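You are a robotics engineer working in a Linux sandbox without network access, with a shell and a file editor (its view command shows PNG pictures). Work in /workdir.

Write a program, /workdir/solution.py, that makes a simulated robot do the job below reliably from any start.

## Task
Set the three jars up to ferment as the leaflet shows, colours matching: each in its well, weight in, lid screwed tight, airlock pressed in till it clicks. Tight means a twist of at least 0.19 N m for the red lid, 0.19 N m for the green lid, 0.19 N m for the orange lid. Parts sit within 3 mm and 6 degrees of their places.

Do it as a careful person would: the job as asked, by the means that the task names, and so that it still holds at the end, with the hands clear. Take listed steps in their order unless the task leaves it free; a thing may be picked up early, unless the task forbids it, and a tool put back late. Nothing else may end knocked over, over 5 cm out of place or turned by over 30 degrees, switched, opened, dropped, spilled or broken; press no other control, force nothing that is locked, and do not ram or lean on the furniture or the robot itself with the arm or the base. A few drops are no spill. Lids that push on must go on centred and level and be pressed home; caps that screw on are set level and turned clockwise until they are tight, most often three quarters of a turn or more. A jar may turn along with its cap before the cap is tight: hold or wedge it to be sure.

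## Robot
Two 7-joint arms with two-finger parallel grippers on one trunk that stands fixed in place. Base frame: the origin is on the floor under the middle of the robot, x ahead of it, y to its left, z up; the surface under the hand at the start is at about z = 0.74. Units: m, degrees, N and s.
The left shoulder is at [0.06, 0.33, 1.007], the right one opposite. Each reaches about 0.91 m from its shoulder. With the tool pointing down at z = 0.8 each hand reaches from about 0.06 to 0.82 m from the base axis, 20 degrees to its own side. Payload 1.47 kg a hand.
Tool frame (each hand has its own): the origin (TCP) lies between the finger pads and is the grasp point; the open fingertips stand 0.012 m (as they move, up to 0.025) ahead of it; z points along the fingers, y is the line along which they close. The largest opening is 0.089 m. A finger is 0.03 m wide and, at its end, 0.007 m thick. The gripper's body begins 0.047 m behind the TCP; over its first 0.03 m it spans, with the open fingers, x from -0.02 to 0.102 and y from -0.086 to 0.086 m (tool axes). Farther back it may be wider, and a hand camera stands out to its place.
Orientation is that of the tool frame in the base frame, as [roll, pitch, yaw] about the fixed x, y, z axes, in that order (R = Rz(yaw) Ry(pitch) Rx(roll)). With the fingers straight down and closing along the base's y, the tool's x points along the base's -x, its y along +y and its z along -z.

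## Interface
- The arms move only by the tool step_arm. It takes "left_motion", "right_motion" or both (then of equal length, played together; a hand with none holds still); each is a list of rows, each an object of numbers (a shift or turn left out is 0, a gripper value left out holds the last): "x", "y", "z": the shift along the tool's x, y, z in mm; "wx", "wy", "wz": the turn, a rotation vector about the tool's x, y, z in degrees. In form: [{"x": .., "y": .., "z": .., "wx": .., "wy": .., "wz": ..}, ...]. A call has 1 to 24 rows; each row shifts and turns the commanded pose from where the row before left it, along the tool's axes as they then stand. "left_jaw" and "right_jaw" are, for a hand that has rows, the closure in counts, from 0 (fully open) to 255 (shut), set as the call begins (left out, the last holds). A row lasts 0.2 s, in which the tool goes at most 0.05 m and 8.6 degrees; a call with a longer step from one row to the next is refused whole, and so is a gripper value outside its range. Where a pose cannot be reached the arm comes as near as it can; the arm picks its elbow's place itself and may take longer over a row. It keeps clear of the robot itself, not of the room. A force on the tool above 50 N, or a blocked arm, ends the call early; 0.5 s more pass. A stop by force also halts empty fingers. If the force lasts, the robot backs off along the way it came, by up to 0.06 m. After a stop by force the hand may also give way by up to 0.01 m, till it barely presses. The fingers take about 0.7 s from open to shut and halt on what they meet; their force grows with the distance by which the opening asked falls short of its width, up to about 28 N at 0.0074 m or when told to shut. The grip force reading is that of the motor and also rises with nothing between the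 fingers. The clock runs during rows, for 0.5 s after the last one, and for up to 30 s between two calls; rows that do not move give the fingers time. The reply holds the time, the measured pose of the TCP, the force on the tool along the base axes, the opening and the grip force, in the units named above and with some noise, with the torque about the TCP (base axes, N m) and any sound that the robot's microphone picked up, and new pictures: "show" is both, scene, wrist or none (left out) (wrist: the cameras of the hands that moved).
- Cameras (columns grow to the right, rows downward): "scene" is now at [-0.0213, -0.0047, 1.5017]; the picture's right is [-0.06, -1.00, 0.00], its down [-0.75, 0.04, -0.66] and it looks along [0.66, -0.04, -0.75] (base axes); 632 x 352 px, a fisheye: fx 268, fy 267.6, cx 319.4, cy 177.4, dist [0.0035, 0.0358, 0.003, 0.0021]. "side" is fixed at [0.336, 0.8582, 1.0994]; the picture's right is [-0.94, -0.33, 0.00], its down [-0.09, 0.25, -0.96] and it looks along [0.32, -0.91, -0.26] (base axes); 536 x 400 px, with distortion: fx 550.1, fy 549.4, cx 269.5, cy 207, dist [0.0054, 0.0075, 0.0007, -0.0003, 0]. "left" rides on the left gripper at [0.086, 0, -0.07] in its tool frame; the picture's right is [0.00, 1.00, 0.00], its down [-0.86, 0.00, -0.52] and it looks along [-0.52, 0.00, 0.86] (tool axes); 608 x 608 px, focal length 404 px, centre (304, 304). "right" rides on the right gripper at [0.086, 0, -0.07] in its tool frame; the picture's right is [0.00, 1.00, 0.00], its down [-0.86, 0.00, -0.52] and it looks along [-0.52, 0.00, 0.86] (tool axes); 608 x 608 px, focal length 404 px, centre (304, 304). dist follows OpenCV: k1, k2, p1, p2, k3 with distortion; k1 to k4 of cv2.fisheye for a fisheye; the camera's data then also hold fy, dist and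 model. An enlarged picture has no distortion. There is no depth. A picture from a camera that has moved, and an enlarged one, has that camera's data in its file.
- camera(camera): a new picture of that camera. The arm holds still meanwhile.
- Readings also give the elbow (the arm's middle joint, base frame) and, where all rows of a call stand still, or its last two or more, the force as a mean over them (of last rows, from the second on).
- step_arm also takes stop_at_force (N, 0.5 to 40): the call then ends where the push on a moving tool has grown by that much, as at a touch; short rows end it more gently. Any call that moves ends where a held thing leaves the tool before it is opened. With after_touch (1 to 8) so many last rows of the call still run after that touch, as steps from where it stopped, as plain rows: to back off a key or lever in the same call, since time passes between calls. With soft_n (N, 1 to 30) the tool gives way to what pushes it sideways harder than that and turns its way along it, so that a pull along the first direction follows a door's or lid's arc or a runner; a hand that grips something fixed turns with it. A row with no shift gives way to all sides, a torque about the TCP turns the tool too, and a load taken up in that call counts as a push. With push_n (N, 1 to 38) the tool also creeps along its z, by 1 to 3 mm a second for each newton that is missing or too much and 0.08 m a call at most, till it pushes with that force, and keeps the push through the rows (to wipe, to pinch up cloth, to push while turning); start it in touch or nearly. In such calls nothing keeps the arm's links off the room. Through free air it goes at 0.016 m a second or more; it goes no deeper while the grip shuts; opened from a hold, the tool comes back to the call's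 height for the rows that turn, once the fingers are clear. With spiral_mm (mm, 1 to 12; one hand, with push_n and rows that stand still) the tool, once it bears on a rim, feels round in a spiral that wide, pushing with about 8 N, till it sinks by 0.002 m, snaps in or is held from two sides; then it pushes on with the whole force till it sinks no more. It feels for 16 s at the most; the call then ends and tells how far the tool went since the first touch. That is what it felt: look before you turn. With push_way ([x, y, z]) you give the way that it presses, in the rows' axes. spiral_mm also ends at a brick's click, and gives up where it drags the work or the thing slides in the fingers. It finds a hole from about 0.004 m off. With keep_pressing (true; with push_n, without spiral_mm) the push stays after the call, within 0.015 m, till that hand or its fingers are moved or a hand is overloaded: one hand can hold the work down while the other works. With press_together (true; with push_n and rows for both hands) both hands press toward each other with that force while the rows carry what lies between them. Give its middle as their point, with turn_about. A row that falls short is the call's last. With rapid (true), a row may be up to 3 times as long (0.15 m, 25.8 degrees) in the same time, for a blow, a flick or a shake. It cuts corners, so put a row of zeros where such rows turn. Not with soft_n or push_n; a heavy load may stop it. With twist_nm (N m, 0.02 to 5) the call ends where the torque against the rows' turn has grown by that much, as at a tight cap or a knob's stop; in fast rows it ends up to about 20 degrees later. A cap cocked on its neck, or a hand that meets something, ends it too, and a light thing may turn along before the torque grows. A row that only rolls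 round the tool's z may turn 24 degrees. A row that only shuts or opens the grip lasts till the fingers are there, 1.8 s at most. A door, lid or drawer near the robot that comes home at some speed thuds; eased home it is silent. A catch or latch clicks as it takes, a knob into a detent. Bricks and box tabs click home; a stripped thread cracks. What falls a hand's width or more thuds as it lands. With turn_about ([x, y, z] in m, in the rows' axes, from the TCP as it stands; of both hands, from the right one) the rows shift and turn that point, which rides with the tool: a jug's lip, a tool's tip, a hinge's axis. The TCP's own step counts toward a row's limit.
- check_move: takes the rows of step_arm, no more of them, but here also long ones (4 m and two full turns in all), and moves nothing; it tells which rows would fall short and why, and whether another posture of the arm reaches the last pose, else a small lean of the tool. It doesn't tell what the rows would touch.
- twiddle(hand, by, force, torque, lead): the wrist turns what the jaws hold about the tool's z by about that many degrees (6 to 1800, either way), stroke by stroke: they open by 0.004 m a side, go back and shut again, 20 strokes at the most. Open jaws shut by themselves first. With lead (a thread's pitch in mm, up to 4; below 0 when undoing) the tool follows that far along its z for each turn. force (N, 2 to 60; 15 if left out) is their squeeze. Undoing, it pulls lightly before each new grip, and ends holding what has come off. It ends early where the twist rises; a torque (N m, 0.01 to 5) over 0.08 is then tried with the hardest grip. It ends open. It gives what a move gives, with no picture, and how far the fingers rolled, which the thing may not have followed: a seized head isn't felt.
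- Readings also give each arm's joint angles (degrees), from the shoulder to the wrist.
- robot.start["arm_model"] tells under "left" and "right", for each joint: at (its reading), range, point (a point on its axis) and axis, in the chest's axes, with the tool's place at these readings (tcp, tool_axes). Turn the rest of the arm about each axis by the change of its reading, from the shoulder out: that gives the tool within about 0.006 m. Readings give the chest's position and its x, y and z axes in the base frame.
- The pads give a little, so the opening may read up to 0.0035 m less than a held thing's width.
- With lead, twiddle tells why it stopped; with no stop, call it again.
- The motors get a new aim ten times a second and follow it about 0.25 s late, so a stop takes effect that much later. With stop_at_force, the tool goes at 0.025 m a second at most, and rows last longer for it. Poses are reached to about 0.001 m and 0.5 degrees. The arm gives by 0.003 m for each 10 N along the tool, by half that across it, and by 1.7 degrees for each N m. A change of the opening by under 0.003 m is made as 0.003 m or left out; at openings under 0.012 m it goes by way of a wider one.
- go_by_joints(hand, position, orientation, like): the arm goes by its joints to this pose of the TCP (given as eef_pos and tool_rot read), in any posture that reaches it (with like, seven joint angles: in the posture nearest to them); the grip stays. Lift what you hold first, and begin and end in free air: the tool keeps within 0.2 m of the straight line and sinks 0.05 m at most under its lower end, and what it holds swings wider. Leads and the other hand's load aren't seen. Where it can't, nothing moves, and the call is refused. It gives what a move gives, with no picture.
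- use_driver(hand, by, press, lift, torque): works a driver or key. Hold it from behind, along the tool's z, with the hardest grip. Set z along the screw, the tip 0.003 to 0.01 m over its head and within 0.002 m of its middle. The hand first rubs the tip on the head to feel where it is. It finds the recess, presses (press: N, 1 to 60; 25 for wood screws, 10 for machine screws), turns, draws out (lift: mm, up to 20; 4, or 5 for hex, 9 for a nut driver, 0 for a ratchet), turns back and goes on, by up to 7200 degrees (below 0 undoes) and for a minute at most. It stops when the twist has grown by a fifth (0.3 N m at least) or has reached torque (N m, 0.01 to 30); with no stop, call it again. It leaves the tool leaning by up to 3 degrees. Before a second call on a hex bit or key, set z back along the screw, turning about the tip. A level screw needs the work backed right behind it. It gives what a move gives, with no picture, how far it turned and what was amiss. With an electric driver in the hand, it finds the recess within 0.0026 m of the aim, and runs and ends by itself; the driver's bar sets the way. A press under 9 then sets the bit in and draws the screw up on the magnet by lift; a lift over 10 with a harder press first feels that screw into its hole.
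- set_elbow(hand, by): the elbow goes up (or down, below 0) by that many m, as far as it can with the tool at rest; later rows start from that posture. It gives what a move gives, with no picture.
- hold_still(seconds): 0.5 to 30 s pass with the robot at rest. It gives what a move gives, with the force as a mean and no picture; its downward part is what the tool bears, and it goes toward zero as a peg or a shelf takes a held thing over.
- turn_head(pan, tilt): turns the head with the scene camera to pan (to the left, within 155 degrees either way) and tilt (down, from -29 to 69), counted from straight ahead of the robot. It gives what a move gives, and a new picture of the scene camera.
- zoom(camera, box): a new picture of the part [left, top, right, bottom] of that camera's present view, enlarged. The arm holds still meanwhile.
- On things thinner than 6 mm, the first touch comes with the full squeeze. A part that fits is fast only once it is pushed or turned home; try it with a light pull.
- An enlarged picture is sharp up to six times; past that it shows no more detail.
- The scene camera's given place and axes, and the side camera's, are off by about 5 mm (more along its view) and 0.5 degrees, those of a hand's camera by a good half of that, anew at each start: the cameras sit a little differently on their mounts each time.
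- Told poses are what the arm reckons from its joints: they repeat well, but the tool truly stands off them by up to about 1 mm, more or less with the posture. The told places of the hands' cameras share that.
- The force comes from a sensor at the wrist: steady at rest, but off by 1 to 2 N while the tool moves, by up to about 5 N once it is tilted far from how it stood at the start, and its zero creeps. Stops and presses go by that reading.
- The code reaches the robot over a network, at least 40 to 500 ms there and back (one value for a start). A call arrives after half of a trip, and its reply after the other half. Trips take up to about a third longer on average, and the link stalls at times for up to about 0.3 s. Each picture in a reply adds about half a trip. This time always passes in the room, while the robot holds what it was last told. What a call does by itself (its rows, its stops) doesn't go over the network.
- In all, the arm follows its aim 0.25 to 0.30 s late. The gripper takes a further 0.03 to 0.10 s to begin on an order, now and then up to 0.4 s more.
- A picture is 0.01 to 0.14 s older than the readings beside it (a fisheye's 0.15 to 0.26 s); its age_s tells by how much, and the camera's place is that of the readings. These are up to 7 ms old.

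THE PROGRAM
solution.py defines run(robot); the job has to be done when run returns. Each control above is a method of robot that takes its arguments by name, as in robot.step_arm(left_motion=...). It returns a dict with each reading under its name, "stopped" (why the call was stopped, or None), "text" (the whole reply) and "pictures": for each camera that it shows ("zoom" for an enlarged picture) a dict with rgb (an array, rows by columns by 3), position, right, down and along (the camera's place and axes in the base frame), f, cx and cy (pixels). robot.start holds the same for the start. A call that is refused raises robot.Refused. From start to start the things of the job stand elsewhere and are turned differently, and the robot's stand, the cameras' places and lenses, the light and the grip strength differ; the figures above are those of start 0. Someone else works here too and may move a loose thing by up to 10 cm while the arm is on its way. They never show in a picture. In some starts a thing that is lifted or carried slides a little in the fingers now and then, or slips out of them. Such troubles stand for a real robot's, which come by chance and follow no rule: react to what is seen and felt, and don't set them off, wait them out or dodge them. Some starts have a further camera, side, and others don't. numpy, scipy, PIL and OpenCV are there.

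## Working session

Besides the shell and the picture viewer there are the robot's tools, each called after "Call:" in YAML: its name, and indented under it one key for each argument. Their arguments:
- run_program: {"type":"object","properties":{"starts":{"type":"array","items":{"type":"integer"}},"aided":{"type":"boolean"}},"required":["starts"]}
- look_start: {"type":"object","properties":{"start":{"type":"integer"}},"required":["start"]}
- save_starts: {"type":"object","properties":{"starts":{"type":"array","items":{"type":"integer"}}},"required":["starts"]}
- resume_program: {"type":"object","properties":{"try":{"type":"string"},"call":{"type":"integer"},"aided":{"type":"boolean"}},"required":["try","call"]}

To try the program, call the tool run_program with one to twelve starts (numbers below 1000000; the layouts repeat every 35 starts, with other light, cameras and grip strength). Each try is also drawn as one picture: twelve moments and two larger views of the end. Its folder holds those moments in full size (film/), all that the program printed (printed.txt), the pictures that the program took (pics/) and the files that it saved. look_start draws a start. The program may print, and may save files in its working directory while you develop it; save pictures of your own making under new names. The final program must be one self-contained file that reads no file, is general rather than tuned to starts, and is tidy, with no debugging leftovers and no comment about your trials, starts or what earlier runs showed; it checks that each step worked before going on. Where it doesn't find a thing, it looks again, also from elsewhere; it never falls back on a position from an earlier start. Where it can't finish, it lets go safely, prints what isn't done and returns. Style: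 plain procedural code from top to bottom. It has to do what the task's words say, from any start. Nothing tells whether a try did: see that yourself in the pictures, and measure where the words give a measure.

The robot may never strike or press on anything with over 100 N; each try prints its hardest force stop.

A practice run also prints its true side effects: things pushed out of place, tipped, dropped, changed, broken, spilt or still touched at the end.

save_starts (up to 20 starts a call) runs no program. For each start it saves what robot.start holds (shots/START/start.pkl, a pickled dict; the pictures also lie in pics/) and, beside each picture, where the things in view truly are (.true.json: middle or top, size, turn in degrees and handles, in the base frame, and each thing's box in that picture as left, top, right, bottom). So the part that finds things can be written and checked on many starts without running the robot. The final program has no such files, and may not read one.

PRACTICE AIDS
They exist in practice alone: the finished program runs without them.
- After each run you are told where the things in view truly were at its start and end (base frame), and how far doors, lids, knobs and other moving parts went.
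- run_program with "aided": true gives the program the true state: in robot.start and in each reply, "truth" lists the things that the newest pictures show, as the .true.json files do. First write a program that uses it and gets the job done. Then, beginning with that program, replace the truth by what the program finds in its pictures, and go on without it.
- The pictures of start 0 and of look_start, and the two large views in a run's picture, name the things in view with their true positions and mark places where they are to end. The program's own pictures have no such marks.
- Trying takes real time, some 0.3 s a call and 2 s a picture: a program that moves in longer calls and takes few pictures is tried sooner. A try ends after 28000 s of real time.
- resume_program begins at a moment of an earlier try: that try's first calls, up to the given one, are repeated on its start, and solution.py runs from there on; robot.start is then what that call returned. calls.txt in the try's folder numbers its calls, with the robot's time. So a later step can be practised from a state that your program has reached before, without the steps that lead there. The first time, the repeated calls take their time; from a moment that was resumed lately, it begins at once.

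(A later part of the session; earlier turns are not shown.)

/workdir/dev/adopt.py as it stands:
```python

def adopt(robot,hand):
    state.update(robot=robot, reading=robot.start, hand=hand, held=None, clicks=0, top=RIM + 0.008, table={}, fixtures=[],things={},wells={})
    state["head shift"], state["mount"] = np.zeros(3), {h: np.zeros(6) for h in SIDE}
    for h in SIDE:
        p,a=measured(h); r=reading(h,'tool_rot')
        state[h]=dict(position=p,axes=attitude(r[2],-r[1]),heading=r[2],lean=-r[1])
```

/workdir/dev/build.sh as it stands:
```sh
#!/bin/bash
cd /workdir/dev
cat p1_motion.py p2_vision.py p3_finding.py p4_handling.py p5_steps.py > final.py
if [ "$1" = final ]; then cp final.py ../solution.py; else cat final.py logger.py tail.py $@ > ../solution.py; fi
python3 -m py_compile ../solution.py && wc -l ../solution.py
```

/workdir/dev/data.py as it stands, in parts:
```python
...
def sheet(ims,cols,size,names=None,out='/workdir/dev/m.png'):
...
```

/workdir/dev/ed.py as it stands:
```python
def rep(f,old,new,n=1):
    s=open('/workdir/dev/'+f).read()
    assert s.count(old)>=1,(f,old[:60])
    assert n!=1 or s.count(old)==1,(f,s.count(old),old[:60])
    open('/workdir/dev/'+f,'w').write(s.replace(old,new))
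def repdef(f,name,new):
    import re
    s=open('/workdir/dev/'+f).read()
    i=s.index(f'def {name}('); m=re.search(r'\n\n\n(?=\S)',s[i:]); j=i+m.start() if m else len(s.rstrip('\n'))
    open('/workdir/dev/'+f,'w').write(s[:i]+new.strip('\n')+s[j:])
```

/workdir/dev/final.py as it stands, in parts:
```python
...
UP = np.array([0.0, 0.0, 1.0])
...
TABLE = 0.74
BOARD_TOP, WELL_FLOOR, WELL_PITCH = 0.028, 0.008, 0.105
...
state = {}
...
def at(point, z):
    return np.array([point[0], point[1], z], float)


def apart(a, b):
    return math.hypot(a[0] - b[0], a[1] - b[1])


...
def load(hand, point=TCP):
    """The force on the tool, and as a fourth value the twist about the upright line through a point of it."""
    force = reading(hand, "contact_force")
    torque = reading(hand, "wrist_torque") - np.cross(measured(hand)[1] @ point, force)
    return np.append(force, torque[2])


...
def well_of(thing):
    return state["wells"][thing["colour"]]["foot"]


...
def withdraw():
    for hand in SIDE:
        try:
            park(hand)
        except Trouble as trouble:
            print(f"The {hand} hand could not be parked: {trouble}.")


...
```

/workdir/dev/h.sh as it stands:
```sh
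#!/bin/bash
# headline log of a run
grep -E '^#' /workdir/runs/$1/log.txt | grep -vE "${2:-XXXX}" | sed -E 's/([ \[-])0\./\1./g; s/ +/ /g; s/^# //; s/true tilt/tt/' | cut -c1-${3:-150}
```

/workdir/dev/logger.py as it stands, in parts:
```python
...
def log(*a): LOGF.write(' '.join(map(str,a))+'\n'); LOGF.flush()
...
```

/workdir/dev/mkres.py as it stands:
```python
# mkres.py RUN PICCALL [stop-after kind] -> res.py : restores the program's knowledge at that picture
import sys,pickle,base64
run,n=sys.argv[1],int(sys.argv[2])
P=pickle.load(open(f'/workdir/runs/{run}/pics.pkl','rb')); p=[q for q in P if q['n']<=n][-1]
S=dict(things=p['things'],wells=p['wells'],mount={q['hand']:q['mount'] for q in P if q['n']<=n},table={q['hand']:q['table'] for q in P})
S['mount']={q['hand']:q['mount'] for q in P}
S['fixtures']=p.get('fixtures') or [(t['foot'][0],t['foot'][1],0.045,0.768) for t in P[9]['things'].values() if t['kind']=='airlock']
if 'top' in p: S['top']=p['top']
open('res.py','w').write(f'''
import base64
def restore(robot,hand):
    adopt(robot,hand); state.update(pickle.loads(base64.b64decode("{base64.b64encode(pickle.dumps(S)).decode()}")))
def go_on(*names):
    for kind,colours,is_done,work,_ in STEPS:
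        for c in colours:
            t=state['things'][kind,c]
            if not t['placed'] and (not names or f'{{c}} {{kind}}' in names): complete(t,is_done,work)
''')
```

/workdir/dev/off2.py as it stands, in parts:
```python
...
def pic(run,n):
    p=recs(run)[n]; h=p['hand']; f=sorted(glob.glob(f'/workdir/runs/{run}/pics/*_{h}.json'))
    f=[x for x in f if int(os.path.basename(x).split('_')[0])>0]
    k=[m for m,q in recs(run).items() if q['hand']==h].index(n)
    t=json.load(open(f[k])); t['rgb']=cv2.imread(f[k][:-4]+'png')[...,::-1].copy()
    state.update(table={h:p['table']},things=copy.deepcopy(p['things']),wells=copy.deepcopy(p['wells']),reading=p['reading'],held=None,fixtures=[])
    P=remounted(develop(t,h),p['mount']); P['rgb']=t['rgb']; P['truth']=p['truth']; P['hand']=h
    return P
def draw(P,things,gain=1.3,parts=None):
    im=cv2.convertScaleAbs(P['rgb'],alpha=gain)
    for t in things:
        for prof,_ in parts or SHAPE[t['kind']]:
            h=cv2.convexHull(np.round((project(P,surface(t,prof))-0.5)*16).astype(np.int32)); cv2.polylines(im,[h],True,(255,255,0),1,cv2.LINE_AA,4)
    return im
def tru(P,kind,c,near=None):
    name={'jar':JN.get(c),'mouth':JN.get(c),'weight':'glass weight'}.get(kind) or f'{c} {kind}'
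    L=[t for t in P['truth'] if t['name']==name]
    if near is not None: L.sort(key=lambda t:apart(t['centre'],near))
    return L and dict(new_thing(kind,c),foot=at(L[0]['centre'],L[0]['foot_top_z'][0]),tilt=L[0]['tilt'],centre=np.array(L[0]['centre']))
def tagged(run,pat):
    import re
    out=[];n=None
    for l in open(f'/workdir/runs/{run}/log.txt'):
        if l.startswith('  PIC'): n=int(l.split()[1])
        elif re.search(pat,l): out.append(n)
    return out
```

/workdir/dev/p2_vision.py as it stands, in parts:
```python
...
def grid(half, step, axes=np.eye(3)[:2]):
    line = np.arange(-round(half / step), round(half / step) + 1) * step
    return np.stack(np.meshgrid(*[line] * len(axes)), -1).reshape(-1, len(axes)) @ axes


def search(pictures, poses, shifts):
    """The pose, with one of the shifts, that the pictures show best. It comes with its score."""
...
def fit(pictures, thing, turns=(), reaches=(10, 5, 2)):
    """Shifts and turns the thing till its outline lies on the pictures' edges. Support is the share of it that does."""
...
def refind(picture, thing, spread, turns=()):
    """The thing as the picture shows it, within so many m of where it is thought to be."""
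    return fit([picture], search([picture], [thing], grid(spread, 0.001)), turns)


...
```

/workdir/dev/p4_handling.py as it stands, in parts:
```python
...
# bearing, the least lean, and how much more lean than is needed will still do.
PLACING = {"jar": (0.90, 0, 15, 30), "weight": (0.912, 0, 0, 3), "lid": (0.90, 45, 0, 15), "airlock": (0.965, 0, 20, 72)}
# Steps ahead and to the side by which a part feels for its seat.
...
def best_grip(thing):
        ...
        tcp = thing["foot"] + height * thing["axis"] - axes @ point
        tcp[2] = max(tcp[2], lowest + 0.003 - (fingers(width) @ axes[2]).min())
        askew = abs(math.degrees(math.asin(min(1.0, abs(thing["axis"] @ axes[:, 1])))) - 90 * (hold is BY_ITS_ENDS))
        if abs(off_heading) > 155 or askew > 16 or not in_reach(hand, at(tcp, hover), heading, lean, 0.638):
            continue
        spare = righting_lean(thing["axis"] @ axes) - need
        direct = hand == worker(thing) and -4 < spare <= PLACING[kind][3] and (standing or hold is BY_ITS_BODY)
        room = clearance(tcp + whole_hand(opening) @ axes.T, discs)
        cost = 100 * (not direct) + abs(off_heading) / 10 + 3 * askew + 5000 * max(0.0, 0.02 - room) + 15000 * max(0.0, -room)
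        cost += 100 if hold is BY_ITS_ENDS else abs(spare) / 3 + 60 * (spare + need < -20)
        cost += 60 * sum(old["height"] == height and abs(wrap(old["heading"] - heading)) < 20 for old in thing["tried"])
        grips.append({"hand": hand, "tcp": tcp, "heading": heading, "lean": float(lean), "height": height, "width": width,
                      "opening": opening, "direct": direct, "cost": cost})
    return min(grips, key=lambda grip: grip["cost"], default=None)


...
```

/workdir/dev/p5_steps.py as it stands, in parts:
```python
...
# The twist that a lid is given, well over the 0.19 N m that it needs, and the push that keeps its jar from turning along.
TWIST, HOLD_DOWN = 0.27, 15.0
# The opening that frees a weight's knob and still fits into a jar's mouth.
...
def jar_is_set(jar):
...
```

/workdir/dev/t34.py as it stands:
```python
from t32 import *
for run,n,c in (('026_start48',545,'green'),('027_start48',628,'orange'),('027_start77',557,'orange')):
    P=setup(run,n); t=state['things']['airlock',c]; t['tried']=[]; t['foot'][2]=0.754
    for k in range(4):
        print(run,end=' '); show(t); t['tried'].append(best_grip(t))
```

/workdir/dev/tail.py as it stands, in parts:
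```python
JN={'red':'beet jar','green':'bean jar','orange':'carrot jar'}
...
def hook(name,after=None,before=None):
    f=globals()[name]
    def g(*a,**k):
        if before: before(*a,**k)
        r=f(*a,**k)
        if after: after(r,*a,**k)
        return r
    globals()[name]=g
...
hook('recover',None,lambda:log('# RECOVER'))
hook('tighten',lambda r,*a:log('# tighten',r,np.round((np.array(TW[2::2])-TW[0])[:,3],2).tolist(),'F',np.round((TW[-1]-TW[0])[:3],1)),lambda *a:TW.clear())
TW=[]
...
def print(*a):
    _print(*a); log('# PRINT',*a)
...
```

```bash
cd /workdir/dev; python3 - <<'E'
from ed import *
rep('p4_handling.py','''        cost = 100 * (not direct) + abs(off_heading) / 10 + 3 * askew + 5000 * max(0.0, 0.02 - room) + 15000 * max(0.0, -room)
''','''        cost = 100 * (not direct) + abs(off_heading) / 10 + 3 * askew + np.interp(room, (-0.1, 0.0, 0.002, 0.02), (2500, 300, 90, 0))
''')
E
python3 t34.py
cat > e14.py <<'E'
_call=call
def call(name,**k):
    if name=='step_arm' and TRACE: k['show']='wrist'
    r=_call(name,**k)
    if name=='step_arm' and TRACE:
        T=r.get('truth') or []
        J=[t for t in T if t['name']==JN[TRACE[0]]]
        if J:
            j=J[0]; W=[w for w in T if 'weight' in w['name'] and apart(w['centre'],j['centre'])<0.012]
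            log('# TR',state['robot'].n,j['centre'],j['yaw'],j['tilt'],W and (np.round((np.array(W[0]['centre'])-j['centre'])*1000,1),W[0]['yaw'],W[0]['tilt']))
    return r
TRACE=[]
def _before(hand,lid,place): TRACE.append(lid['colour'])
hook('screw_on',None,_before)
def _run(robot):
    restore(robot,'right'); go_on(WHAT)
E
python3 mkres.py 027_start89 421; echo "WHAT='green lid'" > what.py; ./build.sh adopt.py res.py e14.py what.py; python3 - <<'E'
import pickle
p=pickle.load(open('/workdir/runs/027_start89/pics.pkl','rb'))[-5]; print(p['truth'][1])
E
```

```text
026_start48 right off -7 lean 60.0 w 0.083 cost 296 False room 0.0023 [ 0.6247 -0.157   0.7633] 0.2s
026_start48 right off -7 lean 60.0 w 0.083 cost 356 False room 0.0023 [ 0.6247 -0.157   0.7633] 0.2s
026_start48 right off -7 lean 60.0 w 0.083 cost 416 False room 0.0023 [ 0.6247 -0.157   0.7633] 0.2s
026_start48 right off -7 lean 60.0 w 0.083 cost 476 False room 0.0023 [ 0.6247 -0.157   0.7633] 0.2s
027_start48 right off 73 lean 60.0 w 0.016 cost 276 False room 0.0036 [ 0.7658 -0.2345  0.771 ] 0.1s
027_start48 right off 73 lean 60.0 w 0.016 cost 336 False room 0.0036 [ 0.7658 -0.2345  0.771 ] 0.1s
027_start48 right off 73 lean 60.0 w 0.016 cost 396 False room 0.0036 [ 0.7658 -0.2345  0.771 ] 0.1s
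027_start48 right off 73 lean 60.0 w 0.016 cost 456 False room 0.0036 [ 0.7658 -0.2345  0.771 ] 0.1s
027_start77 right off 154 lean -20.0 w 0.016 cost 204 False room 0.0054 [ 0.7648 -0.2556  0.7717] 0.1s
027_start77 right off 154 lean -20.0 w 0.016 cost 264 False room 0.0054 [ 0.7648 -0.2556  0.7717] 0.1s
027_start77 right off -26 lean 10.0 w 0.016 cost 271 False room 0.0050 [ 0.7675 -0.2566  0.7713] 0.1s
027_start77 right off 78 lean 50.0 w 0.083 cost 311 False room 0.0084 [ 0.7461 -0.2511  0.7639] 0.1s
1447 ../solution.py
{'name': 'beet jar', 'centre': [0.72, 0.064, 0.802], 'size': [0.063, 0.063, 0.108], 'yaw': -118.0, 'tilt': 0, 'foot_top_z': [0.748, 0.856]}
```

Call:
resume_program:
  try: "027_start89"
  call: 421
  aided: true

```text
start 89: the program ran to its end; ended at 877 s after 67 calls; force stops 0; side effects: none; picture: runs/028_start89/film.png
truly, at the start (base frame, m): jar board middle [0.71, -0.042, 0.754], turned -95.0 degrees; beet jar middle [0.801, 0.32, 0.794], turned -90.0 degrees; glass weight middle [0.523, 0.316, 0.751], turned -59.0 degrees; bean jar middle [0.631, 0.394, 0.794], turned -85.0 degrees; glass weight middle [0.463, 0.106, 0.751], turned -112.0 degrees; carrot jar middle [0.705, 0.197, 0.794], turned -92.0 degrees; glass weight middle [0.474, 0.025, 0.751], turned -60.0 degrees; red lid middle [0.599, -0.426, 0.75], turned -111.0 degrees; red airlock middle [0.714, -0.36, 0.793], turned -97.0 degrees; green lid middle [0.528, -0.24, 0.75], turned -121.0 degrees; green airlock middle [0.706, -0.429, 0.793], turned -97.0 degrees; orange lid middle [0.617, -0.267, 0.75], turned -90.0 degrees; orange airlock middle [0.722, -0.29, 0.793], turned -97.0 degrees
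truly, at the end (base frame, m): jar board middle [0.71, -0.042, 0.754], turned -95.0 degrees; beet jar middle [0.719, 0.063, 0.802], turned -118.0 degrees; glass weight middle [0.718, 0.064, 0.829], turned -98.0 degrees; bean jar middle [0.711, -0.041, 0.802], turned -125.0 degrees; glass weight middle [0.712, -0.041, 0.829], turned -136.0 degrees; carrot jar middle [0.7, -0.146, 0.802], turned -114.0 degrees; glass weight middle [0.701, -0.146, 0.829], turned -90.0 degrees; red lid middle [0.719, 0.063, 0.854], turned 44.0 degrees; red airlock middle [0.714, -0.36, 0.793], turned -97.0 degrees; green lid middle [0.711, -0.041, 0.854], turned -154.0 degrees; green airlock middle [0.706, -0.429, 0.793], turned -97.0 degrees; orange lid middle [0.617, -0.267, 0.75], turned -90.0 degrees; orange airlock middle [0.723, -0.29, 0.793], turned -97.0 degrees; airlock stand middle [0.714, -0.36, 0.754], turned -97.0 degrees; leaflet middle [0.971, -0.174, 0.873], turned -90.0 degrees
calls 67 t 876.3 real 160 cpu 5
```

```bash
cd /workdir/dev; ./h.sh 028_start89 'inspect' 120
```

```text
LOOK lid_is_tight False green
locate right True green lid [ .529 -.2399 .74 ] tilt .0 sc .89 sup .86 err [1. .1 . ] tt 0 z .74
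grip green lid right off 4 lean 4 cost 0 direct
picked green lid [ .5292 -.2395 .74 ] tilt .0 sc .89 sup .86 err [1.2 .5 . ] tt 0 z .74
TR 19 [.71, -.043, .802] -121.0 0 (array([ 1., 1., 27.]), -133.0, 0)
TR 20 [.71, -.043, .802] -121.0 0 (array([ 1., 1., 27.]), -133.0, 0)
TR 22 [.71, -.043, .802] -121.0 0 (array([ 1., 1., 27.]), -133.0, 0)
TR 23 [.71, -.043, .802] -121.0 0 (array([ 1., 1., 27.]), -133.0, 0)
TR 24 [.71, -.042, .802] -122.0 0 (array([ 1., 1., 27.]), -134.0, 0)
TR 25 [.71, -.042, .802] -122.0 0 (array([ 1., 1., 27.]), -134.0, 0)
TR 26 [.71, -.042, .802] -122.0 0 (array([ 1., ., 27.]), -134.0, 0)
TR 27 [.71, -.042, .802] -122.0 0 (array([ 1., ., 27.]), -134.0, 0)
TR 29 [.711, -.042, .802] -122.0 1 (array([ 1., ., 27.]), -134.0, 1)
TR 30 [.711, -.042, .802] -122.0 0 (array([ 1., ., 27.]), -134.0, 0)
TR 31 [.711, -.042, .802] -125.0 0 (array([ ., 1., 27.]), -136.0, 0)
TR 32 [.711, -.042, .802] -125.0 0 (array([ ., 1., 27.]), -136.0, 0)
TR 33 [.711, -.041, .802] -125.0 0 (array([ 1., ., 27.]), -136.0, 0)
TR 34 [.711, -.041, .802] -125.0 0 (array([ 1., ., 27.]), -136.0, 0)
TR 36 [.711, -.041, .802] -125.0 0 (array([ 1., ., 27.]), -136.0, 0)
TR 37 [.711, -.042, .802] -124.0 0 (array([ ., 1., 27.]), -136.0, 0)
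TR 38 [.711, -.043, .802] -127.0 0 (array([ 1., 1., 27.]), -139.0, 0)
TR 39 [.711, -.043, .802] -127.0 0 (array([ 1., 1., 27.]), -139.0, 0)
TR 40 [.71, -.042, .802] -126.0 0 (array([ 1., 1., 27.]), -138.0, 0)
TR 41 [.71, -.042, .802] -126.0 0 (array([ 1., 1., 27.]), -138.0, 0)
TR 43 [.711, -.042, .802] -126.0 0 (array([ 1., 1., 27.]), -138.0, 0)
TR 44 [.711, -.042, .802] -126.0 0 (array([ 1., 1., 27.]), -138.0, 0)
TR 45 [.711, -.042, .802] -126.0 0 (array([ 1., 1., 27.]), -138.0, 0)
TR 46 [.711, -.042, .802] -127.0 0 (array([ 1., 1., 27.]), -138.0, 0)
TR 47 [.711, -.042, .802] -127.0 0 (array([ 1., 1., 27.]), -138.0, 0)
TR 48 [.711, -.042, .802] -127.0 0 (array([ 1., 1., 27.]), -138.0, 0)
TR 50 [.711, -.042, .802] -127.0 0 (array([ 1., 1., 27.]), -138.0, 0)
TR 51 [.711, -.042, .802] -127.0 0 (array([ 1., 1., 27.]), -138.0, 0)
TR 52 [.711, -.043, .802] -124.0 0 (array([ 1., ., 27.]), -135.0, 0)
TR 53 [.711, -.041, .802] -123.0 0 (array([ 1., ., 27.]), -135.0, 0)
TR 54 [.711, -.041, .802] -123.0 0 (array([ 1., ., 27.]), -135.0, 0)
TR 55 [.711, -.041, .802] -123.0 0 (array([ 1., ., 27.]), -135.0, 0)
TR 57 [.711, -.041, .802] -123.0 0 (array([ 1., ., 27.]), -135.0, 0)
TR 58 [.711, -.041, .802] -123.0 0 (array([ 1., ., 27.]), -135.0, 0)
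TR 59 [.711, -.041, .802] -123.0 0 (array([ 1., ., 27.]), -135.0, 0)
TR 60 [.711, -.041, .802] -124.0 0 (array([ 1., ., 27.]), -135.0, 0)
TR 61 [.711, -.041, .802] -124.0 0 (array([ 1., ., 27.]), -136.0, 0)
TR 62 [.711, -.041, .802] -124.0 0 (array([ 1., ., 27.]), -136.0, 0)
TR 63 [.711, -.042, .802] -125.0 0 (array([ 1., 1., 27.]), -136.0, 0)
tighten True [.18, .24, .25, .32] F [ .2 -.7 15.3]
TR 64 [.711, -.041, .802] -125.0 0 (array([ 1., ., 27.]), -136.0, 0)
TR 65 [.711, -.041, .802] -125.0 0 (array([ 1., ., 27.]), -136.0, 0)
TR 66 [.711, -.041, .802] -125.0 0 (array([ 1., ., 27.]), -136.0, 0)
LOOK lid_is_tight True green lid [ .7108 -.0411 .8422] tilt .4 sc .84 sup 1.00 err [-.1 -.1 -1.8] tt 0 z .844
```

```bash
cd /workdir/runs; for d in 015* 021* 026* 027*; do grep -h '^# tighten' $d/log.txt | sed -E "s/0\././g; s/,//g; s/# tighten/$d/; s/ +/ /g"; done | cut -c1-130
```

```text
015_start10 True [.1 .24 .25 .31] F [ .1 -1.2 12.8]
015_start10 True [.1 .12 .2 .22 .23 .24 .22 .24 .25 .28 .29] F [ 1.5 -.4 14.7]
015_start10 True [.19 .22 .15 .24 .28 .29] F [ .1 -.4 15.1]
015_start16 True [.14 .17 .21 .24 .24 .25 .32] F [ . .1 15.8]
015_start16 True [.25 .19 .31 .27] F [ .6 .5 14. ]
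015_start16 False [.03 .04 .03 .05 .02 .05 .05 .04 .03 .05 .04 .04 .04 .05 .05 .05] F [ 1. .3 15. ]
015_start16 True [.17 .21 .27 .27 .27 .29] F [-1.3 -.2 15.1]
015_start17 True [.18 .21 .25 .3] F [-1.9 -1.6 14.4]
015_start17 True [.19 .21 .25 .24 .17 .27 .28] F [-.6 .2 14.6]
015_start17 True [.15 .25 .16 .29 .32] F [ .4 .2 14.8]
015_start9 False [.07 .03 .02 .05 .04 .04 .06 .05 .06 .07 .05 .05 .1 .07 .06 .09] F [ 1.1 .7 14.6]
015_start9 True [.13 .16 .17 .22 .16 .25 .27 .34] F [ .1 .1 13.9]
015_start9 True [.09 .25 .26 .26 .29] F [-.8 -.5 14.5]
015_start9 True [.18 .23 .27 .24 .33] F [-.7 -.2 15.4]
021_start36 True [.17 .2 .24 .22 .29 .27] F [ . .1 14.9]
021_start36 True [.18 .2 .24 .19 .26 .28] F [ .3 -.1 14.8]
021_start36 True [.19 .21 .23 .27 .29] F [ 1.5 .1 13.9]
021_start38 True [.09 .15 .15 .22 .25 .27 .27] F [-.5 -.3 14.7]
021_start38 True [.03 .16 .18 .23 .19 .29 .33] F [-.4 .1 14.6]
021_start38 True [.01 .17 .2 .26 .33] F [ . -.5 14.6]
021_start39 True [.14 .21 .24 .29 .33] F [-.5 -1.2 15.7]
021_start39 True [.14 .2 .23 .24 .22 .33] F [-.2 -1. 15. ]
021_start39 True [.21 .29 .23 .29 .31] F [ .2 -.7 14.1]
021_start41 True [.06 .24 .29 .29] F [-3. -1.7 14.4]
021_start41 True [.27 .32] F [-1.5 -.9 13.5]
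021_start41 True [.19 .2 .23 .2 .31 .28] F [-1.4 -.2 14.4]
021_start42 True [.15 .18 .21 .26 .29] F [ .7 .2 13.9]
021_start42 True [.2 .21 .24 .27 .23 .34] F [-.3 .2 15.1]
021_start42 True [.13 .16 .2 .23 .23 .25 .31] F [-1.2 -.7 16.2]
021_start46 True [.17 .2 .26 .25 .26 .3] F [-.7 -.7 15.4]
021_start46 True [.14 .17 .24 .24 .28 .28] F [ .4 .2 13.9]
021_start46 True [.14 .18 .24 .26 .19 .16 .3 .25] F [ .6 -1.5 14.4]
026_start35 True [.24 .23 .21 .28 .28] F [-1.2 -.7 15.3]
026_start35 True [.21 .24 .22 .29 .25] F [ .6 1.2 14.7]
026_start43 True [.14 .17 .2 .22 .28 .26 .29] F [ 1.2 -.4 13.9]
026_start43 True [.15 .2 .15 .23 .21 .24 .29 .32] F [ 1. -.2 14. ]
026_start48 True [.13 .18 .18 .22 .27 .28] F [ .8 .5 14.4]
026_start48 True [.14 .23 .24 .29 .29] F [-.9 -.8 15.6]
026_start48 True [.25 .27 .29] F [-1.6 .3 14.5]
026_start49 True [.22 .26 .26 .27 .29] F [ .7 .1 13.6]
026_start49 True [.2 .23 .21 .24 .31] F [-.9 -.7 15.7]
026_start49 True [.24 .25 .27 .25 .29 .28] F [ .3 .1 15.1]
026_start50 True [.2 .21 .27 .33] F [ .4 -.8 13.9]
026_start50 True [.12 .13 .2 .23 .26 .29] F [ 1.6 .5 13.7]
026_start53 True [.28 .3] F [-.1 -.9 13.7]
026_start53 True [.12 .17 .17 .12 .29 .28] F [-1.6 -.2 15.1]
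026_start77 True [.2 .26 .17 .29 .32] F [-.4 -.4 14.7]
026_start77 True [.14 .16 .23 .23 .32] F [-.6 -.6 14.7]
026_start77 True [.14 .17 .17 .22 .27 .3] F [ .1 -.1 13.6]
026_start89 True [.17 .22 .25 .28 .29] F [ .4 -.7 14.7]
026_start89 True [.18 .19 .21 .21 .2 .3 .35] F [ .3 .3 14.8]
027_start12 True [.12 .22 .3 .32] F [-1.5 -1.5 15. ]
027_start12 True [.16 .2 .19 .28 .29] F [ .2 .4 14.3]
027_start12 True [.13 .15 .21 .2 .26 .22 .18 .28 .28] F [ .6 .6 14.5]
027_start35 True [.21 .23 .3 .33] F [-.5 . 14. ]
027_start35 True [.22 .28 .3] F [-2.9 -1.5 16. ]
027_start35 True [.13 .18 .22 .25 .31] F [ . -.9 15.2]
027_start40 True [.16 .2 .23 .27 .34] F [ .6 -.4 14.2]
027_start40 True [.17 .2 .26 .28 .3] F [-.6 -1.2 15.4]
027_start40 True [.18 .23 .25 .27 .31] F [-.5 .1 15.2]
027_start43 False [.04 .04 .05 .01 .04 .03 .02 .04 .02 .03 .02 .0 .02 .02 .02 .01] F [-.8 -.2 14.5]
027_start43 True [.06 .12 .16 .18 .26 .33] F [-.7 -.5 14.7]
027_start43 True [.15 .16 .19 .21 .25 .28 .3] F [-1.9 -.8 15.6]
027_start43 True [.16 .23 .18 .27 .16 .26 .26 .32] F [ 1.1 -.5 13.9]
027_start48 True [.12 .2 .35] F [-.3 -2. 14.1]
027_start48 True [.2 .23 .24 .29 .29] F [ 1.5 1.4 14.3]
027_start48 True [.17 .2 .25 .27 .26 .26 .31] F [-.2 . 15. ]
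027_start49 True [.24 .27 .29] F [-1.5 -1.2 15. ]
027_start49 True [.09 .19 .23 .26 .32] F [ . -1. 14.2]
027_start49 True [.18 .22 .27 .31] F [-.1 -.1 14.4]
027_start50 True [.11 .24 .2 .28 .31] F [ .5 .1 14.6]
027_start50 True [.19 .2 .26 .24 .32] F [-1.3 -.5 15.1]
027_start50 True [.23 .26 .28 .27] F [ .9 .7 13.5]
027_start53 True [.2 .22 .23 .28 .31] F [-.3 -.1 14.9]
027_start53 True [.14 .21 .24 .25 .3] F [-.4 -.6 15.2]
027_start53 True [.17 .2 .24 .22 .29 .28] F [-1.2 .8 13.8]
027_start77 True [.17 .28 .29] F [-1.8 -.7 13.7]
027_start77 True [.2 .23 .24 .29 .22 .25 .29] F [ .9 .6 13.1]
027_start77 True [.13 .18 .21 .22 .26 .2 .29 .24 .29 .2 .31 .31] F [ .5 . 15. ]
027_start89 True [.22 .32] F [-.6 -1.5 14. ]
027_start89 True [.18 .18 .23 .27 .16 .29 .22 .29 .28] F [ 1.3 . 14.2]
027_start89 True [.2 .17 .24 .26 .32] F [ .1 . 14.6]
```

```bash
cd /workdir/dev; sed -i 's/^TWIST, HOLD_DOWN = 0.27, 15.0/TWIST, HOLD_DOWN = 0.27, 20.0/' p5_steps.py; grep -B4 -m2 'LOOK jar_is_set False orange' ../runs/027_start40/log.txt | cut -c1-200; cat > t35.py <<'E'
from off2 import *
run='027_start40'; ns=tagged(run,'LOOK jar_is_set.*orange'); print(ns); ims=[]
for n in ns[1:]:
    P=pic(run,n); jar=state['things']['jar','orange']
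    m0=dict(jar,kind='mouth',foot=at(well_of(jar),TABLE+WELL_FLOOR),axis=UP)
    s=search([P],[m0],grid(0.02,0.001)); m=fit([P],s); print(n,s['foot'],s['score'],m['foot'],m['support'],tru(P,'jar','orange')['foot'])
    ims+= [draw(P,[m]),cv2.cvtColor((P['shows']['grey']*255).astype(np.uint8),cv2.COLOR_GRAY2RGB)]
sheet(ims,2,600)
E
python3 t35.py
```

```text
   TRUE jar board [0.685, -0.05, 0.754] -90.0 0 [0.74, 0.768]
24 59.6 l 0.6286 -0.1146 0.9081 | -179.8 -12.1 -38.2 F 0.4 0.3 0.2 T -0.09 0.05 -0.03 g 0.0888 q 23 48 24 62 -21 60 9
  PIC 25 left
  refind orange mouth [ 0.6662 -0.1371  0.748 ] tilt 0.0 sc 0.05 sup 0.00 err [  -9.8 -323.1    8. ] true tilt 0 z 0.74
# LOOK jar_is_set False orange
--
43 93.8 l 0.6256 -0.1109 0.9075 | -179.9 -16.2 -37.9 F 0.4 0.2 -0.2 T -0.05 0.03 -0.02 g 0.0888 q 22 43 24 72 -20 51 10
44 94.8 l 0.6296 -0.1137 0.9075 | 180.0 -11.9 -37.9 F -0.1 0.3 -0.5 T -0.08 -0.02 -0.02 g 0.0888 q 24 48 23 62 -20 60 9
  PIC 45 left
  refind orange mouth [ 0.6851 -0.1584  0.7384] tilt 0.0 sc 0.59 sup 0.46 err [ 0.1 -3.4 -9.6] true tilt 0 z 0.748
# LOOK jar_is_set False orange
[25, 45, 79]
45 [ 0.684  -0.1574  0.748 ] 0.5894884467124939 [ 0.6851 -0.1584  0.7384] 0.45555555555555555 [ 0.685 -0.155  0.748]
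79 [ 0.684  -0.1574  0.748 ] 0.5757399201393127 [ 0.6836 -0.1572  0.7462] 0.9777777777777777 [ 0.685 -0.155  0.748]
```

View /workdir/dev/m.png

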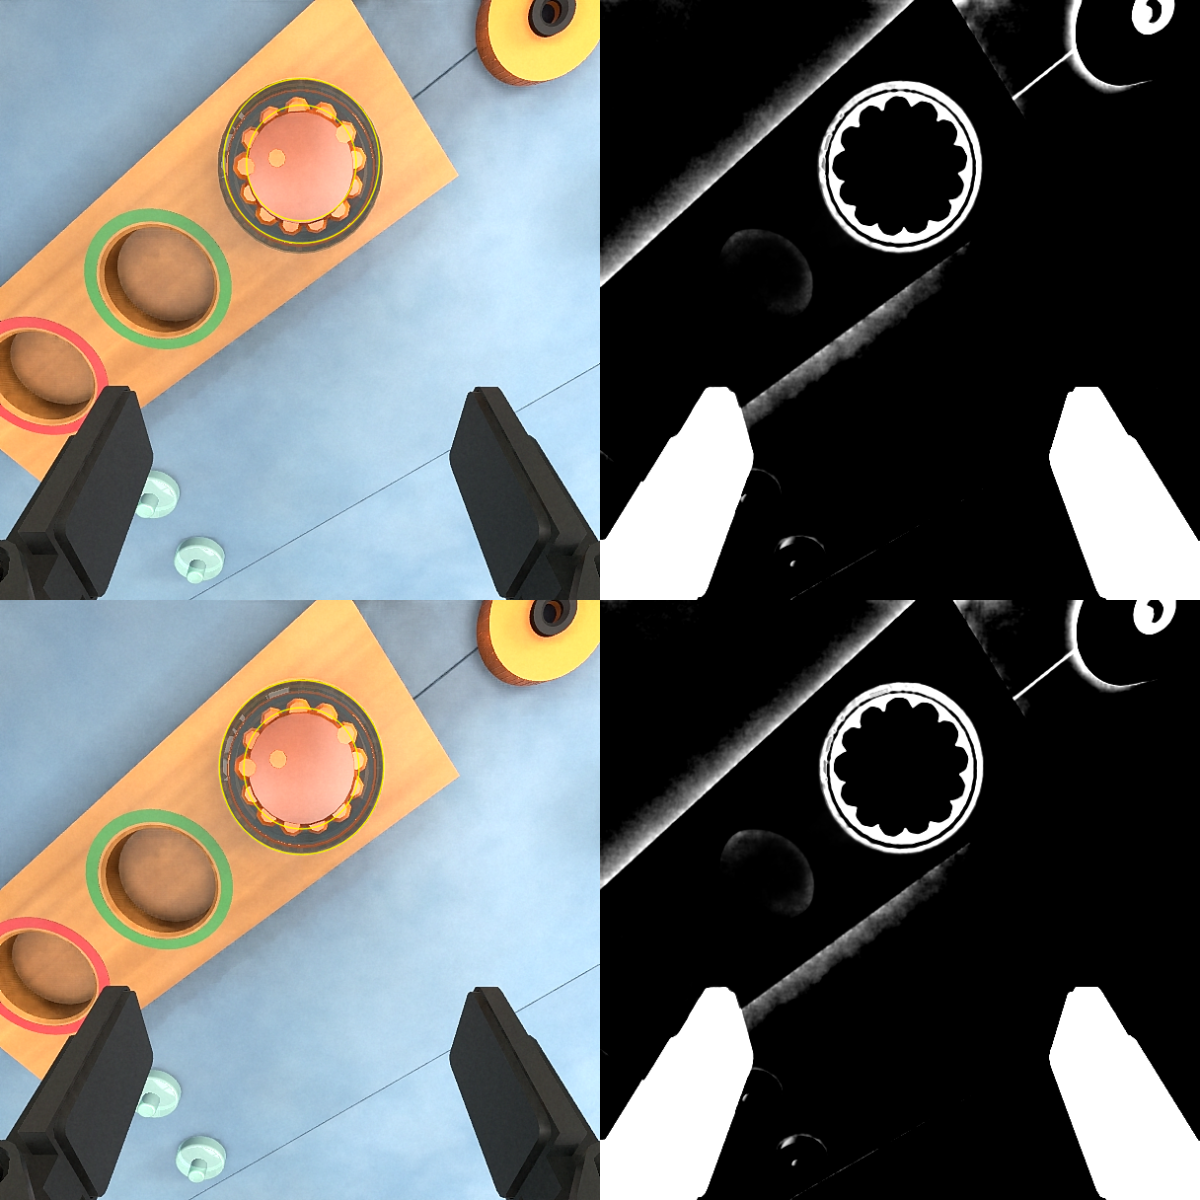

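```bash
cd /workdir/dev; grep -n 'refind(' p*.py | cut -c1-150; python3 - <<'E'
from ed import *
repdef('p2_vision.py','refind','''def refind(picture, thing, spread):
    """The thing as the picture shows it, within so many m of where it is thought to be."""
    pose = search([picture], [thing], grid(spread, 0.001))
    return max((fit([picture], pose, (), reaches) for reaches in ((10, 5, 2), (4, 2))), key=lambda fitted: fitted["support"])''')
E
python3 reg.py 1 027 021 015 2>&1 | tail -25
cat > e15.py <<'E'
def _run(robot):
    restore(robot,'right')
    for t in state['things'].values(): t['tried']=[]
    go_on(WHAT); withdraw()
E
python3 - <<'E'
from off2 import *
print(tagged('027_start48','LOOK airlock_is_home False orange'),tagged('027_start77','LOOK airlock_is_home False orange'))
E
```

```text
p2_vision.py:281:def refind(picture, thing, spread, turns=()):
p3_finding.py:153:        found = [refind(picture, well, 0.035) for well in wells]
p5_steps.py:20:    mouth = refind(picture, dict(jar, kind="mouth", foot=at(well_of(jar), TABLE + WELL_FLOOR), axis=UP), 0.02)
p5_steps.py:31:    ring = refind(picture, state["wells"][jar["colour"]], 0.012)
p5_steps.py:48:    pose = refind(picture, dict(weight, foot=jar["foot"] + VEG_TOP * UP, axis=UP), 0.008)
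NO weight in green     x1.0 n 54 score 0.01 med 0.00 sup 0.00 med 0.00 015_start0:132
NO weight in orange    x1.0 n 50 score 0.00 med 0.00 sup 0.00 med 0.00 027_start77:47
NO weight in red       x1.0 n 60 score 0.00 med 0.00 sup 0.00 med 0.00 021_start36:94
airlock in green       x1.0 n 29 score 1.00 med 1.00 sup 0.00 med 0.00 015_start10:580
airlock in orange      x1.0 n 23 score 0.72 med 1.00 sup 0.00 med 0.00 021_start39:587
airlock in red         x1.0 n 33 score 1.00 med 1.00 sup 0.00 med 0.00 015_start10:509
lid on green           x1.0 n 46 score 0.79 med 0.85 sup 0.84 med 1.00 015_start17:369
lid on orange          x1.0 n 62 score 0.71 med 0.82 sup 0.81 med 1.00 027_start89:741
lid on red             x1.0 n 42 score 0.81 med 0.85 sup 0.87 med 1.00 021_start36:451
loose airlock green    x1.0 n 22 score 0.57 med 0.79 sup 0.99 med 1.00 027_start43:597
loose airlock orange   x1.0 n 23 score 0.45 med 0.69 sup 0.92 med 0.97 027_start89:747
loose airlock red      x1.0 n 22 score 0.55 med 0.77 sup 0.99 med 1.00 027_start50:483
loose jar green        x1.0 n 26 score 0.61 med 0.77 sup 0.44 med 0.57 015_start9:64
loose jar orange       x1.0 n 25 score 0.62 med 0.78 sup 0.39 med 0.61 015_start9:40
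loose jar red          x1.0 n 25 score 0.65 med 0.76 sup 0.51 med 0.72 027_start12:89
loose lid green        x1.0 n 26 score 0.83 med 0.90 sup 0.84 med 0.86 027_start12:443
loose lid orange       x1.0 n 21 score 0.73 med 0.83 sup 0.76 med 0.86 027_start89:495
loose lid red          x1.0 n 27 score 0.81 med 0.89 sup 0.84 med 0.86 015_start9:187
loose weight           x1.0 n106 score 0.84 med 0.89 sup 0.96 med 1.00 021_start36:159
mouth green            x1.0 n109 score 0.60 med 0.68 sup 0.68 med 1.00 027_start89:179
mouth orange           x1.0 n111 score 0.50 med 0.59 sup 0.90 med 1.00 027_start77:47
mouth red              x1.0 n117 score 0.61 med 0.69 sup 0.97 med 1.00 027_start53:116
weight in green        x1.0 n 55 score 0.90 med 0.94 sup 0.70 med 0.96 015_start5:154
weight in orange       x1.0 n 61 score 0.93 med 0.95 sup 0.93 med 0.99 015_start5:212
weight in red          x1.0 n 57 score 0.92 med 0.95 sup 0.92 med 1.00 027_start77:129
[602, 619, 634, 649, 661, 676, 688, 703, 715] [531, 548, 563, 578, 593, 608, 623, 638, 653]
```

```bash
cd /workdir/dev; python3 mkres.py 027_start48 619; echo "WHAT='orange airlock'" > what.py; ./build.sh adopt.py res.py e15.py what.py
```

```text
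1436 ../solution.py
```

Call:
resume_program:
  try: "027_start48"
  call: 619
  aided: true

```text
start 48: the program ran to its end; ended at 1251 s after 131 calls; force stops 0; side effects: none; picture: runs/029_start48/film.png
truly, at the start (base frame, m): jar board middle [0.698, -0.043, 0.754], turned -87.0 degrees; beet jar middle [0.85, 0.201, 0.794], turned -87.0 degrees; glass weight middle [0.591, 0.315, 0.751], turned -92.0 degrees; bean jar middle [0.666, 0.41, 0.794], turned -122.0 degrees; glass weight middle [0.663, 0.224, 0.751], turned -117.0 degrees; carrot jar middle [0.751, 0.198, 0.794], turned -84.0 degrees; glass weight middle [0.525, 0.172, 0.751], turned -100.0 degrees; red lid middle [0.564, -0.423, 0.75], turned -98.0 degrees; red airlock middle [0.716, -0.398, 0.793], turned -104.0 degrees; green lid middle [0.489, -0.292, 0.75], turned -68.0 degrees; green airlock middle [0.7, -0.466, 0.793], turned -104.0 degrees; orange lid middle [0.575, -0.195, 0.75], turned -114.0 degrees; orange airlock middle [0.733, -0.33, 0.793], turned -104.0 degrees
truly, at the end (base frame, m): jar board middle [0.699, -0.042, 0.754], turned -87.0 degrees; beet jar middle [0.694, 0.063, 0.802], turned -99.0 degrees; glass weight middle [0.695, 0.063, 0.829], turned -119.0 degrees; bean jar middle [0.699, -0.043, 0.802], turned -173.0 degrees; glass weight middle [0.699, -0.043, 0.829], turned -157.0 degrees; carrot jar middle [0.705, -0.147, 0.802], turned -116.0 degrees; glass weight middle [0.706, -0.147, 0.829], turned -140.0 degrees; red lid middle [0.694, 0.063, 0.854], turned -103.0 degrees; red airlock middle [0.694, 0.063, 0.89], turned -116.0 degrees; green lid middle [0.699, -0.043, 0.854], turned -90.0 degrees; green airlock middle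 [0.699, -0.043, 0.89], turned 144.0 degrees; orange lid middle [0.705, -0.147, 0.854], turned -141.0 degrees; orange airlock middle [0.705, -0.147, 0.89], turned -114.0 degrees; airlock stand middle [0.716, -0.398, 0.754], turned -104.0 degrees
The orange airlock: the right arm did not get through: out of reach.
calls 131 t 1250.7 real 230 cpu 14
```

```bash
cd /workdir/dev; python3 mkres.py 027_start77 548; ./build.sh adopt.py res.py e15.py what.py
```

```text
1436 ../solution.py
```

Call:
resume_program:
  try: "027_start77"
  call: 548
  aided: true

```text
start 77: the program ran to its end; ended at 1126 s after 83 calls; force stops 0; side effects: none; picture: runs/030_start77/film.png
truly, at the start (base frame, m): jar board middle [0.685, -0.05, 0.754], turned -90.0 degrees; beet jar middle [0.854, 0.179, 0.794], turned -82.0 degrees; glass weight middle [0.543, 0.327, 0.751], turned -86.0 degrees; bean jar middle [0.789, 0.372, 0.794], turned -88.0 degrees; glass weight middle [0.49, 0.206, 0.751], turned -54.0 degrees; carrot jar middle [0.66, 0.201, 0.794], turned -82.0 degrees; glass weight middle [0.554, 0.015, 0.751], turned -50.0 degrees; red lid middle [0.562, -0.454, 0.75], turned -98.0 degrees; red airlock middle [0.727, -0.398, 0.793], turned -95.0 degrees; green lid middle [0.549, -0.354, 0.75], turned -67.0 degrees; green airlock middle [0.721, -0.468, 0.793], turned -95.0 degrees; orange lid middle [0.51, -0.226, 0.75], turned -111.0 degrees; orange airlock middle [0.734, -0.329, 0.793], turned -95.0 degrees; airlock stand middle [0.727, -0.398, 0.754], turned -95.0 degrees
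truly, at the end (base frame, m): jar board middle [0.686, -0.049, 0.754], turned -90.0 degrees; beet jar middle [0.687, 0.056, 0.802], turned -87.0 degrees; glass weight middle [0.687, 0.056, 0.829], turned -105.0 degrees; bean jar middle [0.685, -0.049, 0.802], turned -132.0 degrees; glass weight middle [0.687, -0.049, 0.829], turned -141.0 degrees; carrot jar middle [0.686, -0.154, 0.802], turned -125.0 degrees; glass weight middle [0.686, -0.153, 0.829], turned -117.0 degrees; red lid middle [0.687, 0.056, 0.854], turned -80.0 degrees; red airlock middle [0.687, 0.056, 0.89], turned -124.0 degrees; green lid middle [0.685, -0.049, 0.854], turned -96.0 degrees; green airlock middle [0.685, -0.049, 0.89], turned -55.0 degrees; orange lid middle [0.686, -0.154, 0.854], turned -178.0 degrees; orange airlock middle [0.686, -0.154, 0.89], turned -65.0 degrees; airlock stand middle [0.727, -0.399, 0.754], turned -95.0 degrees
The orange airlock: the fingers met something.
calls 83 t 1126.0 real 147 cpu 10
```

```bash
cd /workdir/dev; ./h.sh 029_start48 'RECOVER|^# study' 140; grep -B3 'did not get through' ../runs/029_start48/log.txt | cut -c1-300; echo; ./h.sh 030_start77 'RECOVER|^# study' 140; grep -B3 'met something' ../runs/030_start77/log.txt | cut -c1-250; grep -c 'hardest press' ../runs/029_start48/log.txt ../runs/030_start77/log.txt
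```

```text
LOOK airlock_is_home False orange
locate right True orange airlock [ .7385 -.2905 .7539] tilt 88.0 sc .61 sup .73 err [ 2.1 -.7 -.7] tt 88 z .737
grip orange airlock right off 43 lean 30 cost 180 RELAY
picked orange airlock [ .7377 -.2903 .7539] tilt 88.0 sc .61 sup .73 err [ 1.3 -.5 -.7] tt 88 z .737
inspect [-58. -.4 -10.9] lean 117.9 best .59 err [ .2 -.5 -1.2] tt 88 z .787
put down orange airlock [ .5407 -.2987 .7525] tilt 87.8 sc .61 sup .73 err [ 6. -4.4 -1.9] tt 88 z .732
locate right True orange airlock [ .5368 -.2946 .7539] tilt 88.0 sc .58 sup .63 err [ 1.4 .1 -.7] tt 88 z .732
grip orange airlock right off 41 lean 0 cost 27 direct
picked orange airlock [ .5362 -.2948 .7539] tilt 88.0 sc .58 sup .63 err [ .9 -. -.7] tt 89 z .732
inspect [-55.1 -.1 14.8] lean 87.8 best .97 err [ .6 -.4 -1.1] tt 89 z .791
PRINT The orange airlock: the right arm did not get through: out of reach.
inspect [-54.3 -.2 16.1] lean 87.8 best 1.00 err [2.2 .1 .7] tt 1 z .902
put down orange airlock [ .48 -.1812 .7519] tilt 87.8 sc .58 sup .63 err [ 3.8 .3 -2.5] tt 88 z .731
LOOK airlock_is_home False orange
locate right True orange airlock [ .4782 -.1815 .7564] tilt 89.9 sc .56 sup .67 err [1.7 .1 .4] tt 88 z .731
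grip orange airlock right off 41 lean -30 cost 17 direct
picked orange airlock [ .4772 -.1819 .7564] tilt 89.9 sc .56 sup .67 err [ .7 -1.3 .4] tt 88 z .731
inspect [-37.8 -. 40.2] lean 59.9 best .78 err [ 1.2 -.5 1.5] tt 89 z .803
inspect [-36.5 -.2 40.8] lean 59.9 best .88 err [ .8 -.6 1.4] tt 2 z .935
press 11.0 clicks 0 [-2.7 -.7 13.4] 6 z .9150
inspect [-36.3 -.2 40.9] lean 59.9 best .92 err [ .3 -1.1 .9] tt 1 z .866
press 11.0 clicks 0 [-2.3 -.6 11.5] 5 z .9170
press 22.0 clicks 0 [-2.5 -.6 24.4] 11 z .9012
LOOK airlock_is_home False orange airlock [ .7061 -.1469 .848 ] tilt .0 sc .56 sup .67 err [ 1.1 .1 -1.5] tt 0 z .849
press 42.0 clicks 1 [-1.3 -1. 29.7] 15 z .9560
LOOK airlock_is_home True orange airlock [ .7061 -.1469 .848 ] tilt .0 sc .56 sup .67 err [ 1.1 .1 -.5] tt 0 z .848
35 1099.1 r 0.5876 -0.2487 0.8693 | 178.0 -87.8 17.7 F -1.0 -0.2 0.8 T -0.05 0.14 -0.02 g 0.0304 q -137 -21 144 149 172 77 -166
36 1100.4 r 0.5874 -0.2488 0.9582 | -179.9 -87.9 15.7 F -0.6 -0.3 0.9 T -0.05 0.15 -0.01 g 0.0304 q -135 0 139 149 166 58 -173
37 1102.9 r 0.6709 -0.1752 0.958 | 179.5 -88.1 17.6 F -0.9 -0.4 0.9 T -0.06 0.17 0.0 g 0.0304 q -159 -14 172 130 175 53 -175 right hand out of reach, approached as far as the arm can: row 9 (row 9: joint 5, 7 at its end (1 is at the shoulder); short by 0.008 m and 1.0 degrees)
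# PRINT The orange airlock: the right arm did not get through: out of reach.

LOOK airlock_is_home False orange
locate right True orange airlock [ .7848 -.2661 .7569] tilt 88.0 sc .59 sup .71 err [.5 .9 2.4] tt 88 z .734
grip orange airlock right off 150 lean -20 cost 195 direct
PRINT The orange airlock: the fingers met something.
LOOK airlock_is_home False orange
locate right True orange airlock [ .7858 -.2627 .7548] tilt 88.0 sc .57 sup .62 err [.8 2.5 .3] tt 88 z .734
grip orange airlock right off 154 lean -20 cost 202 RELAY
picked orange airlock [ .786 -.2635 .7548] tilt 88.0 sc .57 sup .62 err [ 3.1 -.3 .3] tt 89 z .734
inspect [-12.4 -. 23.1] lean 69.3 best .96 err [-.4 -.3 1.1] tt 89 z .826
put down orange airlock [ .5202 -.3809 .7561] tilt 89.3 sc .57 sup .62 err [-5.5 6.1 .6] tt 88 z .735
locate right True orange airlock [ .5272 -.3886 .7539] tilt 88.0 sc .57 sup .75 err [ 1. -.9 -.7] tt 88 z .735
grip orange airlock right off 43 lean -30 cost 17 direct
picked orange airlock [ .5261 -.3887 .7539] tilt 88.0 sc .57 sup .75 err [-1.2 -. -.7] tt 89 z .736
inspect [-37.1 .1 43.6] lean 57.8 best .84 err [-1.2 -.1 -.3] tt 89 z .786
inspect [-38.3 .2 45.1] lean 57.8 best .88 err [1.5 1.1 1.4] tt 1 z .888
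press 11.0 clicks 0 [-.3 -.1 6. ] 9 z .9066
press 22.0 clicks 1 [-1.7 -.9 18.9] 9 z .9053
LOOK airlock_is_home True orange airlock [ .6852 -.1535 .848 ] tilt .0 sc .57 sup .75 err [-.8 .5 -.5] tt 0 z .848
  PIC 11 right
12 982.6 r 0.7331 -0.2461 0.8164 | -179.9 20.1 157.1 F 0.6 1.1 0.1 T -0.16 0.09 -0.05 g 0.0445 q 1 40 8 91 -28 34 -127
13 984.8 r 0.7333 -0.2464 0.7953 | 179.6 20.3 157.1 F 1.0 1.2 1.3 T -0.12 0.15 -0.07 g 0.0445 q 3 42 6 91 -28 31 -127 stopped in row 7 (right hand): the force on the tool changed by as much as was asked; 
# PRINT The orange airlock: the fingers met something.
../runs/029_start48/log.txt:0
../runs/030_start77/log.txt:0
```

```bash
cd /workdir/dev; sed -i 's/"airlock": (0.965, 0, 20, 72)}/"airlock": (0.965, 0, 20, 55)}/' p4_handling.py; grep -n 'PLACING = ' p4_handling.py; sed -i 's/jar=0.3/jar=0.5/' drops.py; ./build.sh drops.py
```

```text
26:PLACING = {"jar": (0.90, 0, 15, 30), "weight": (0.912, 0, 0, 3), "lid": (0.90, 45, 0, 15), "airlock": (0.965, 0, 20, 55)}
1444 ../solution.py
```

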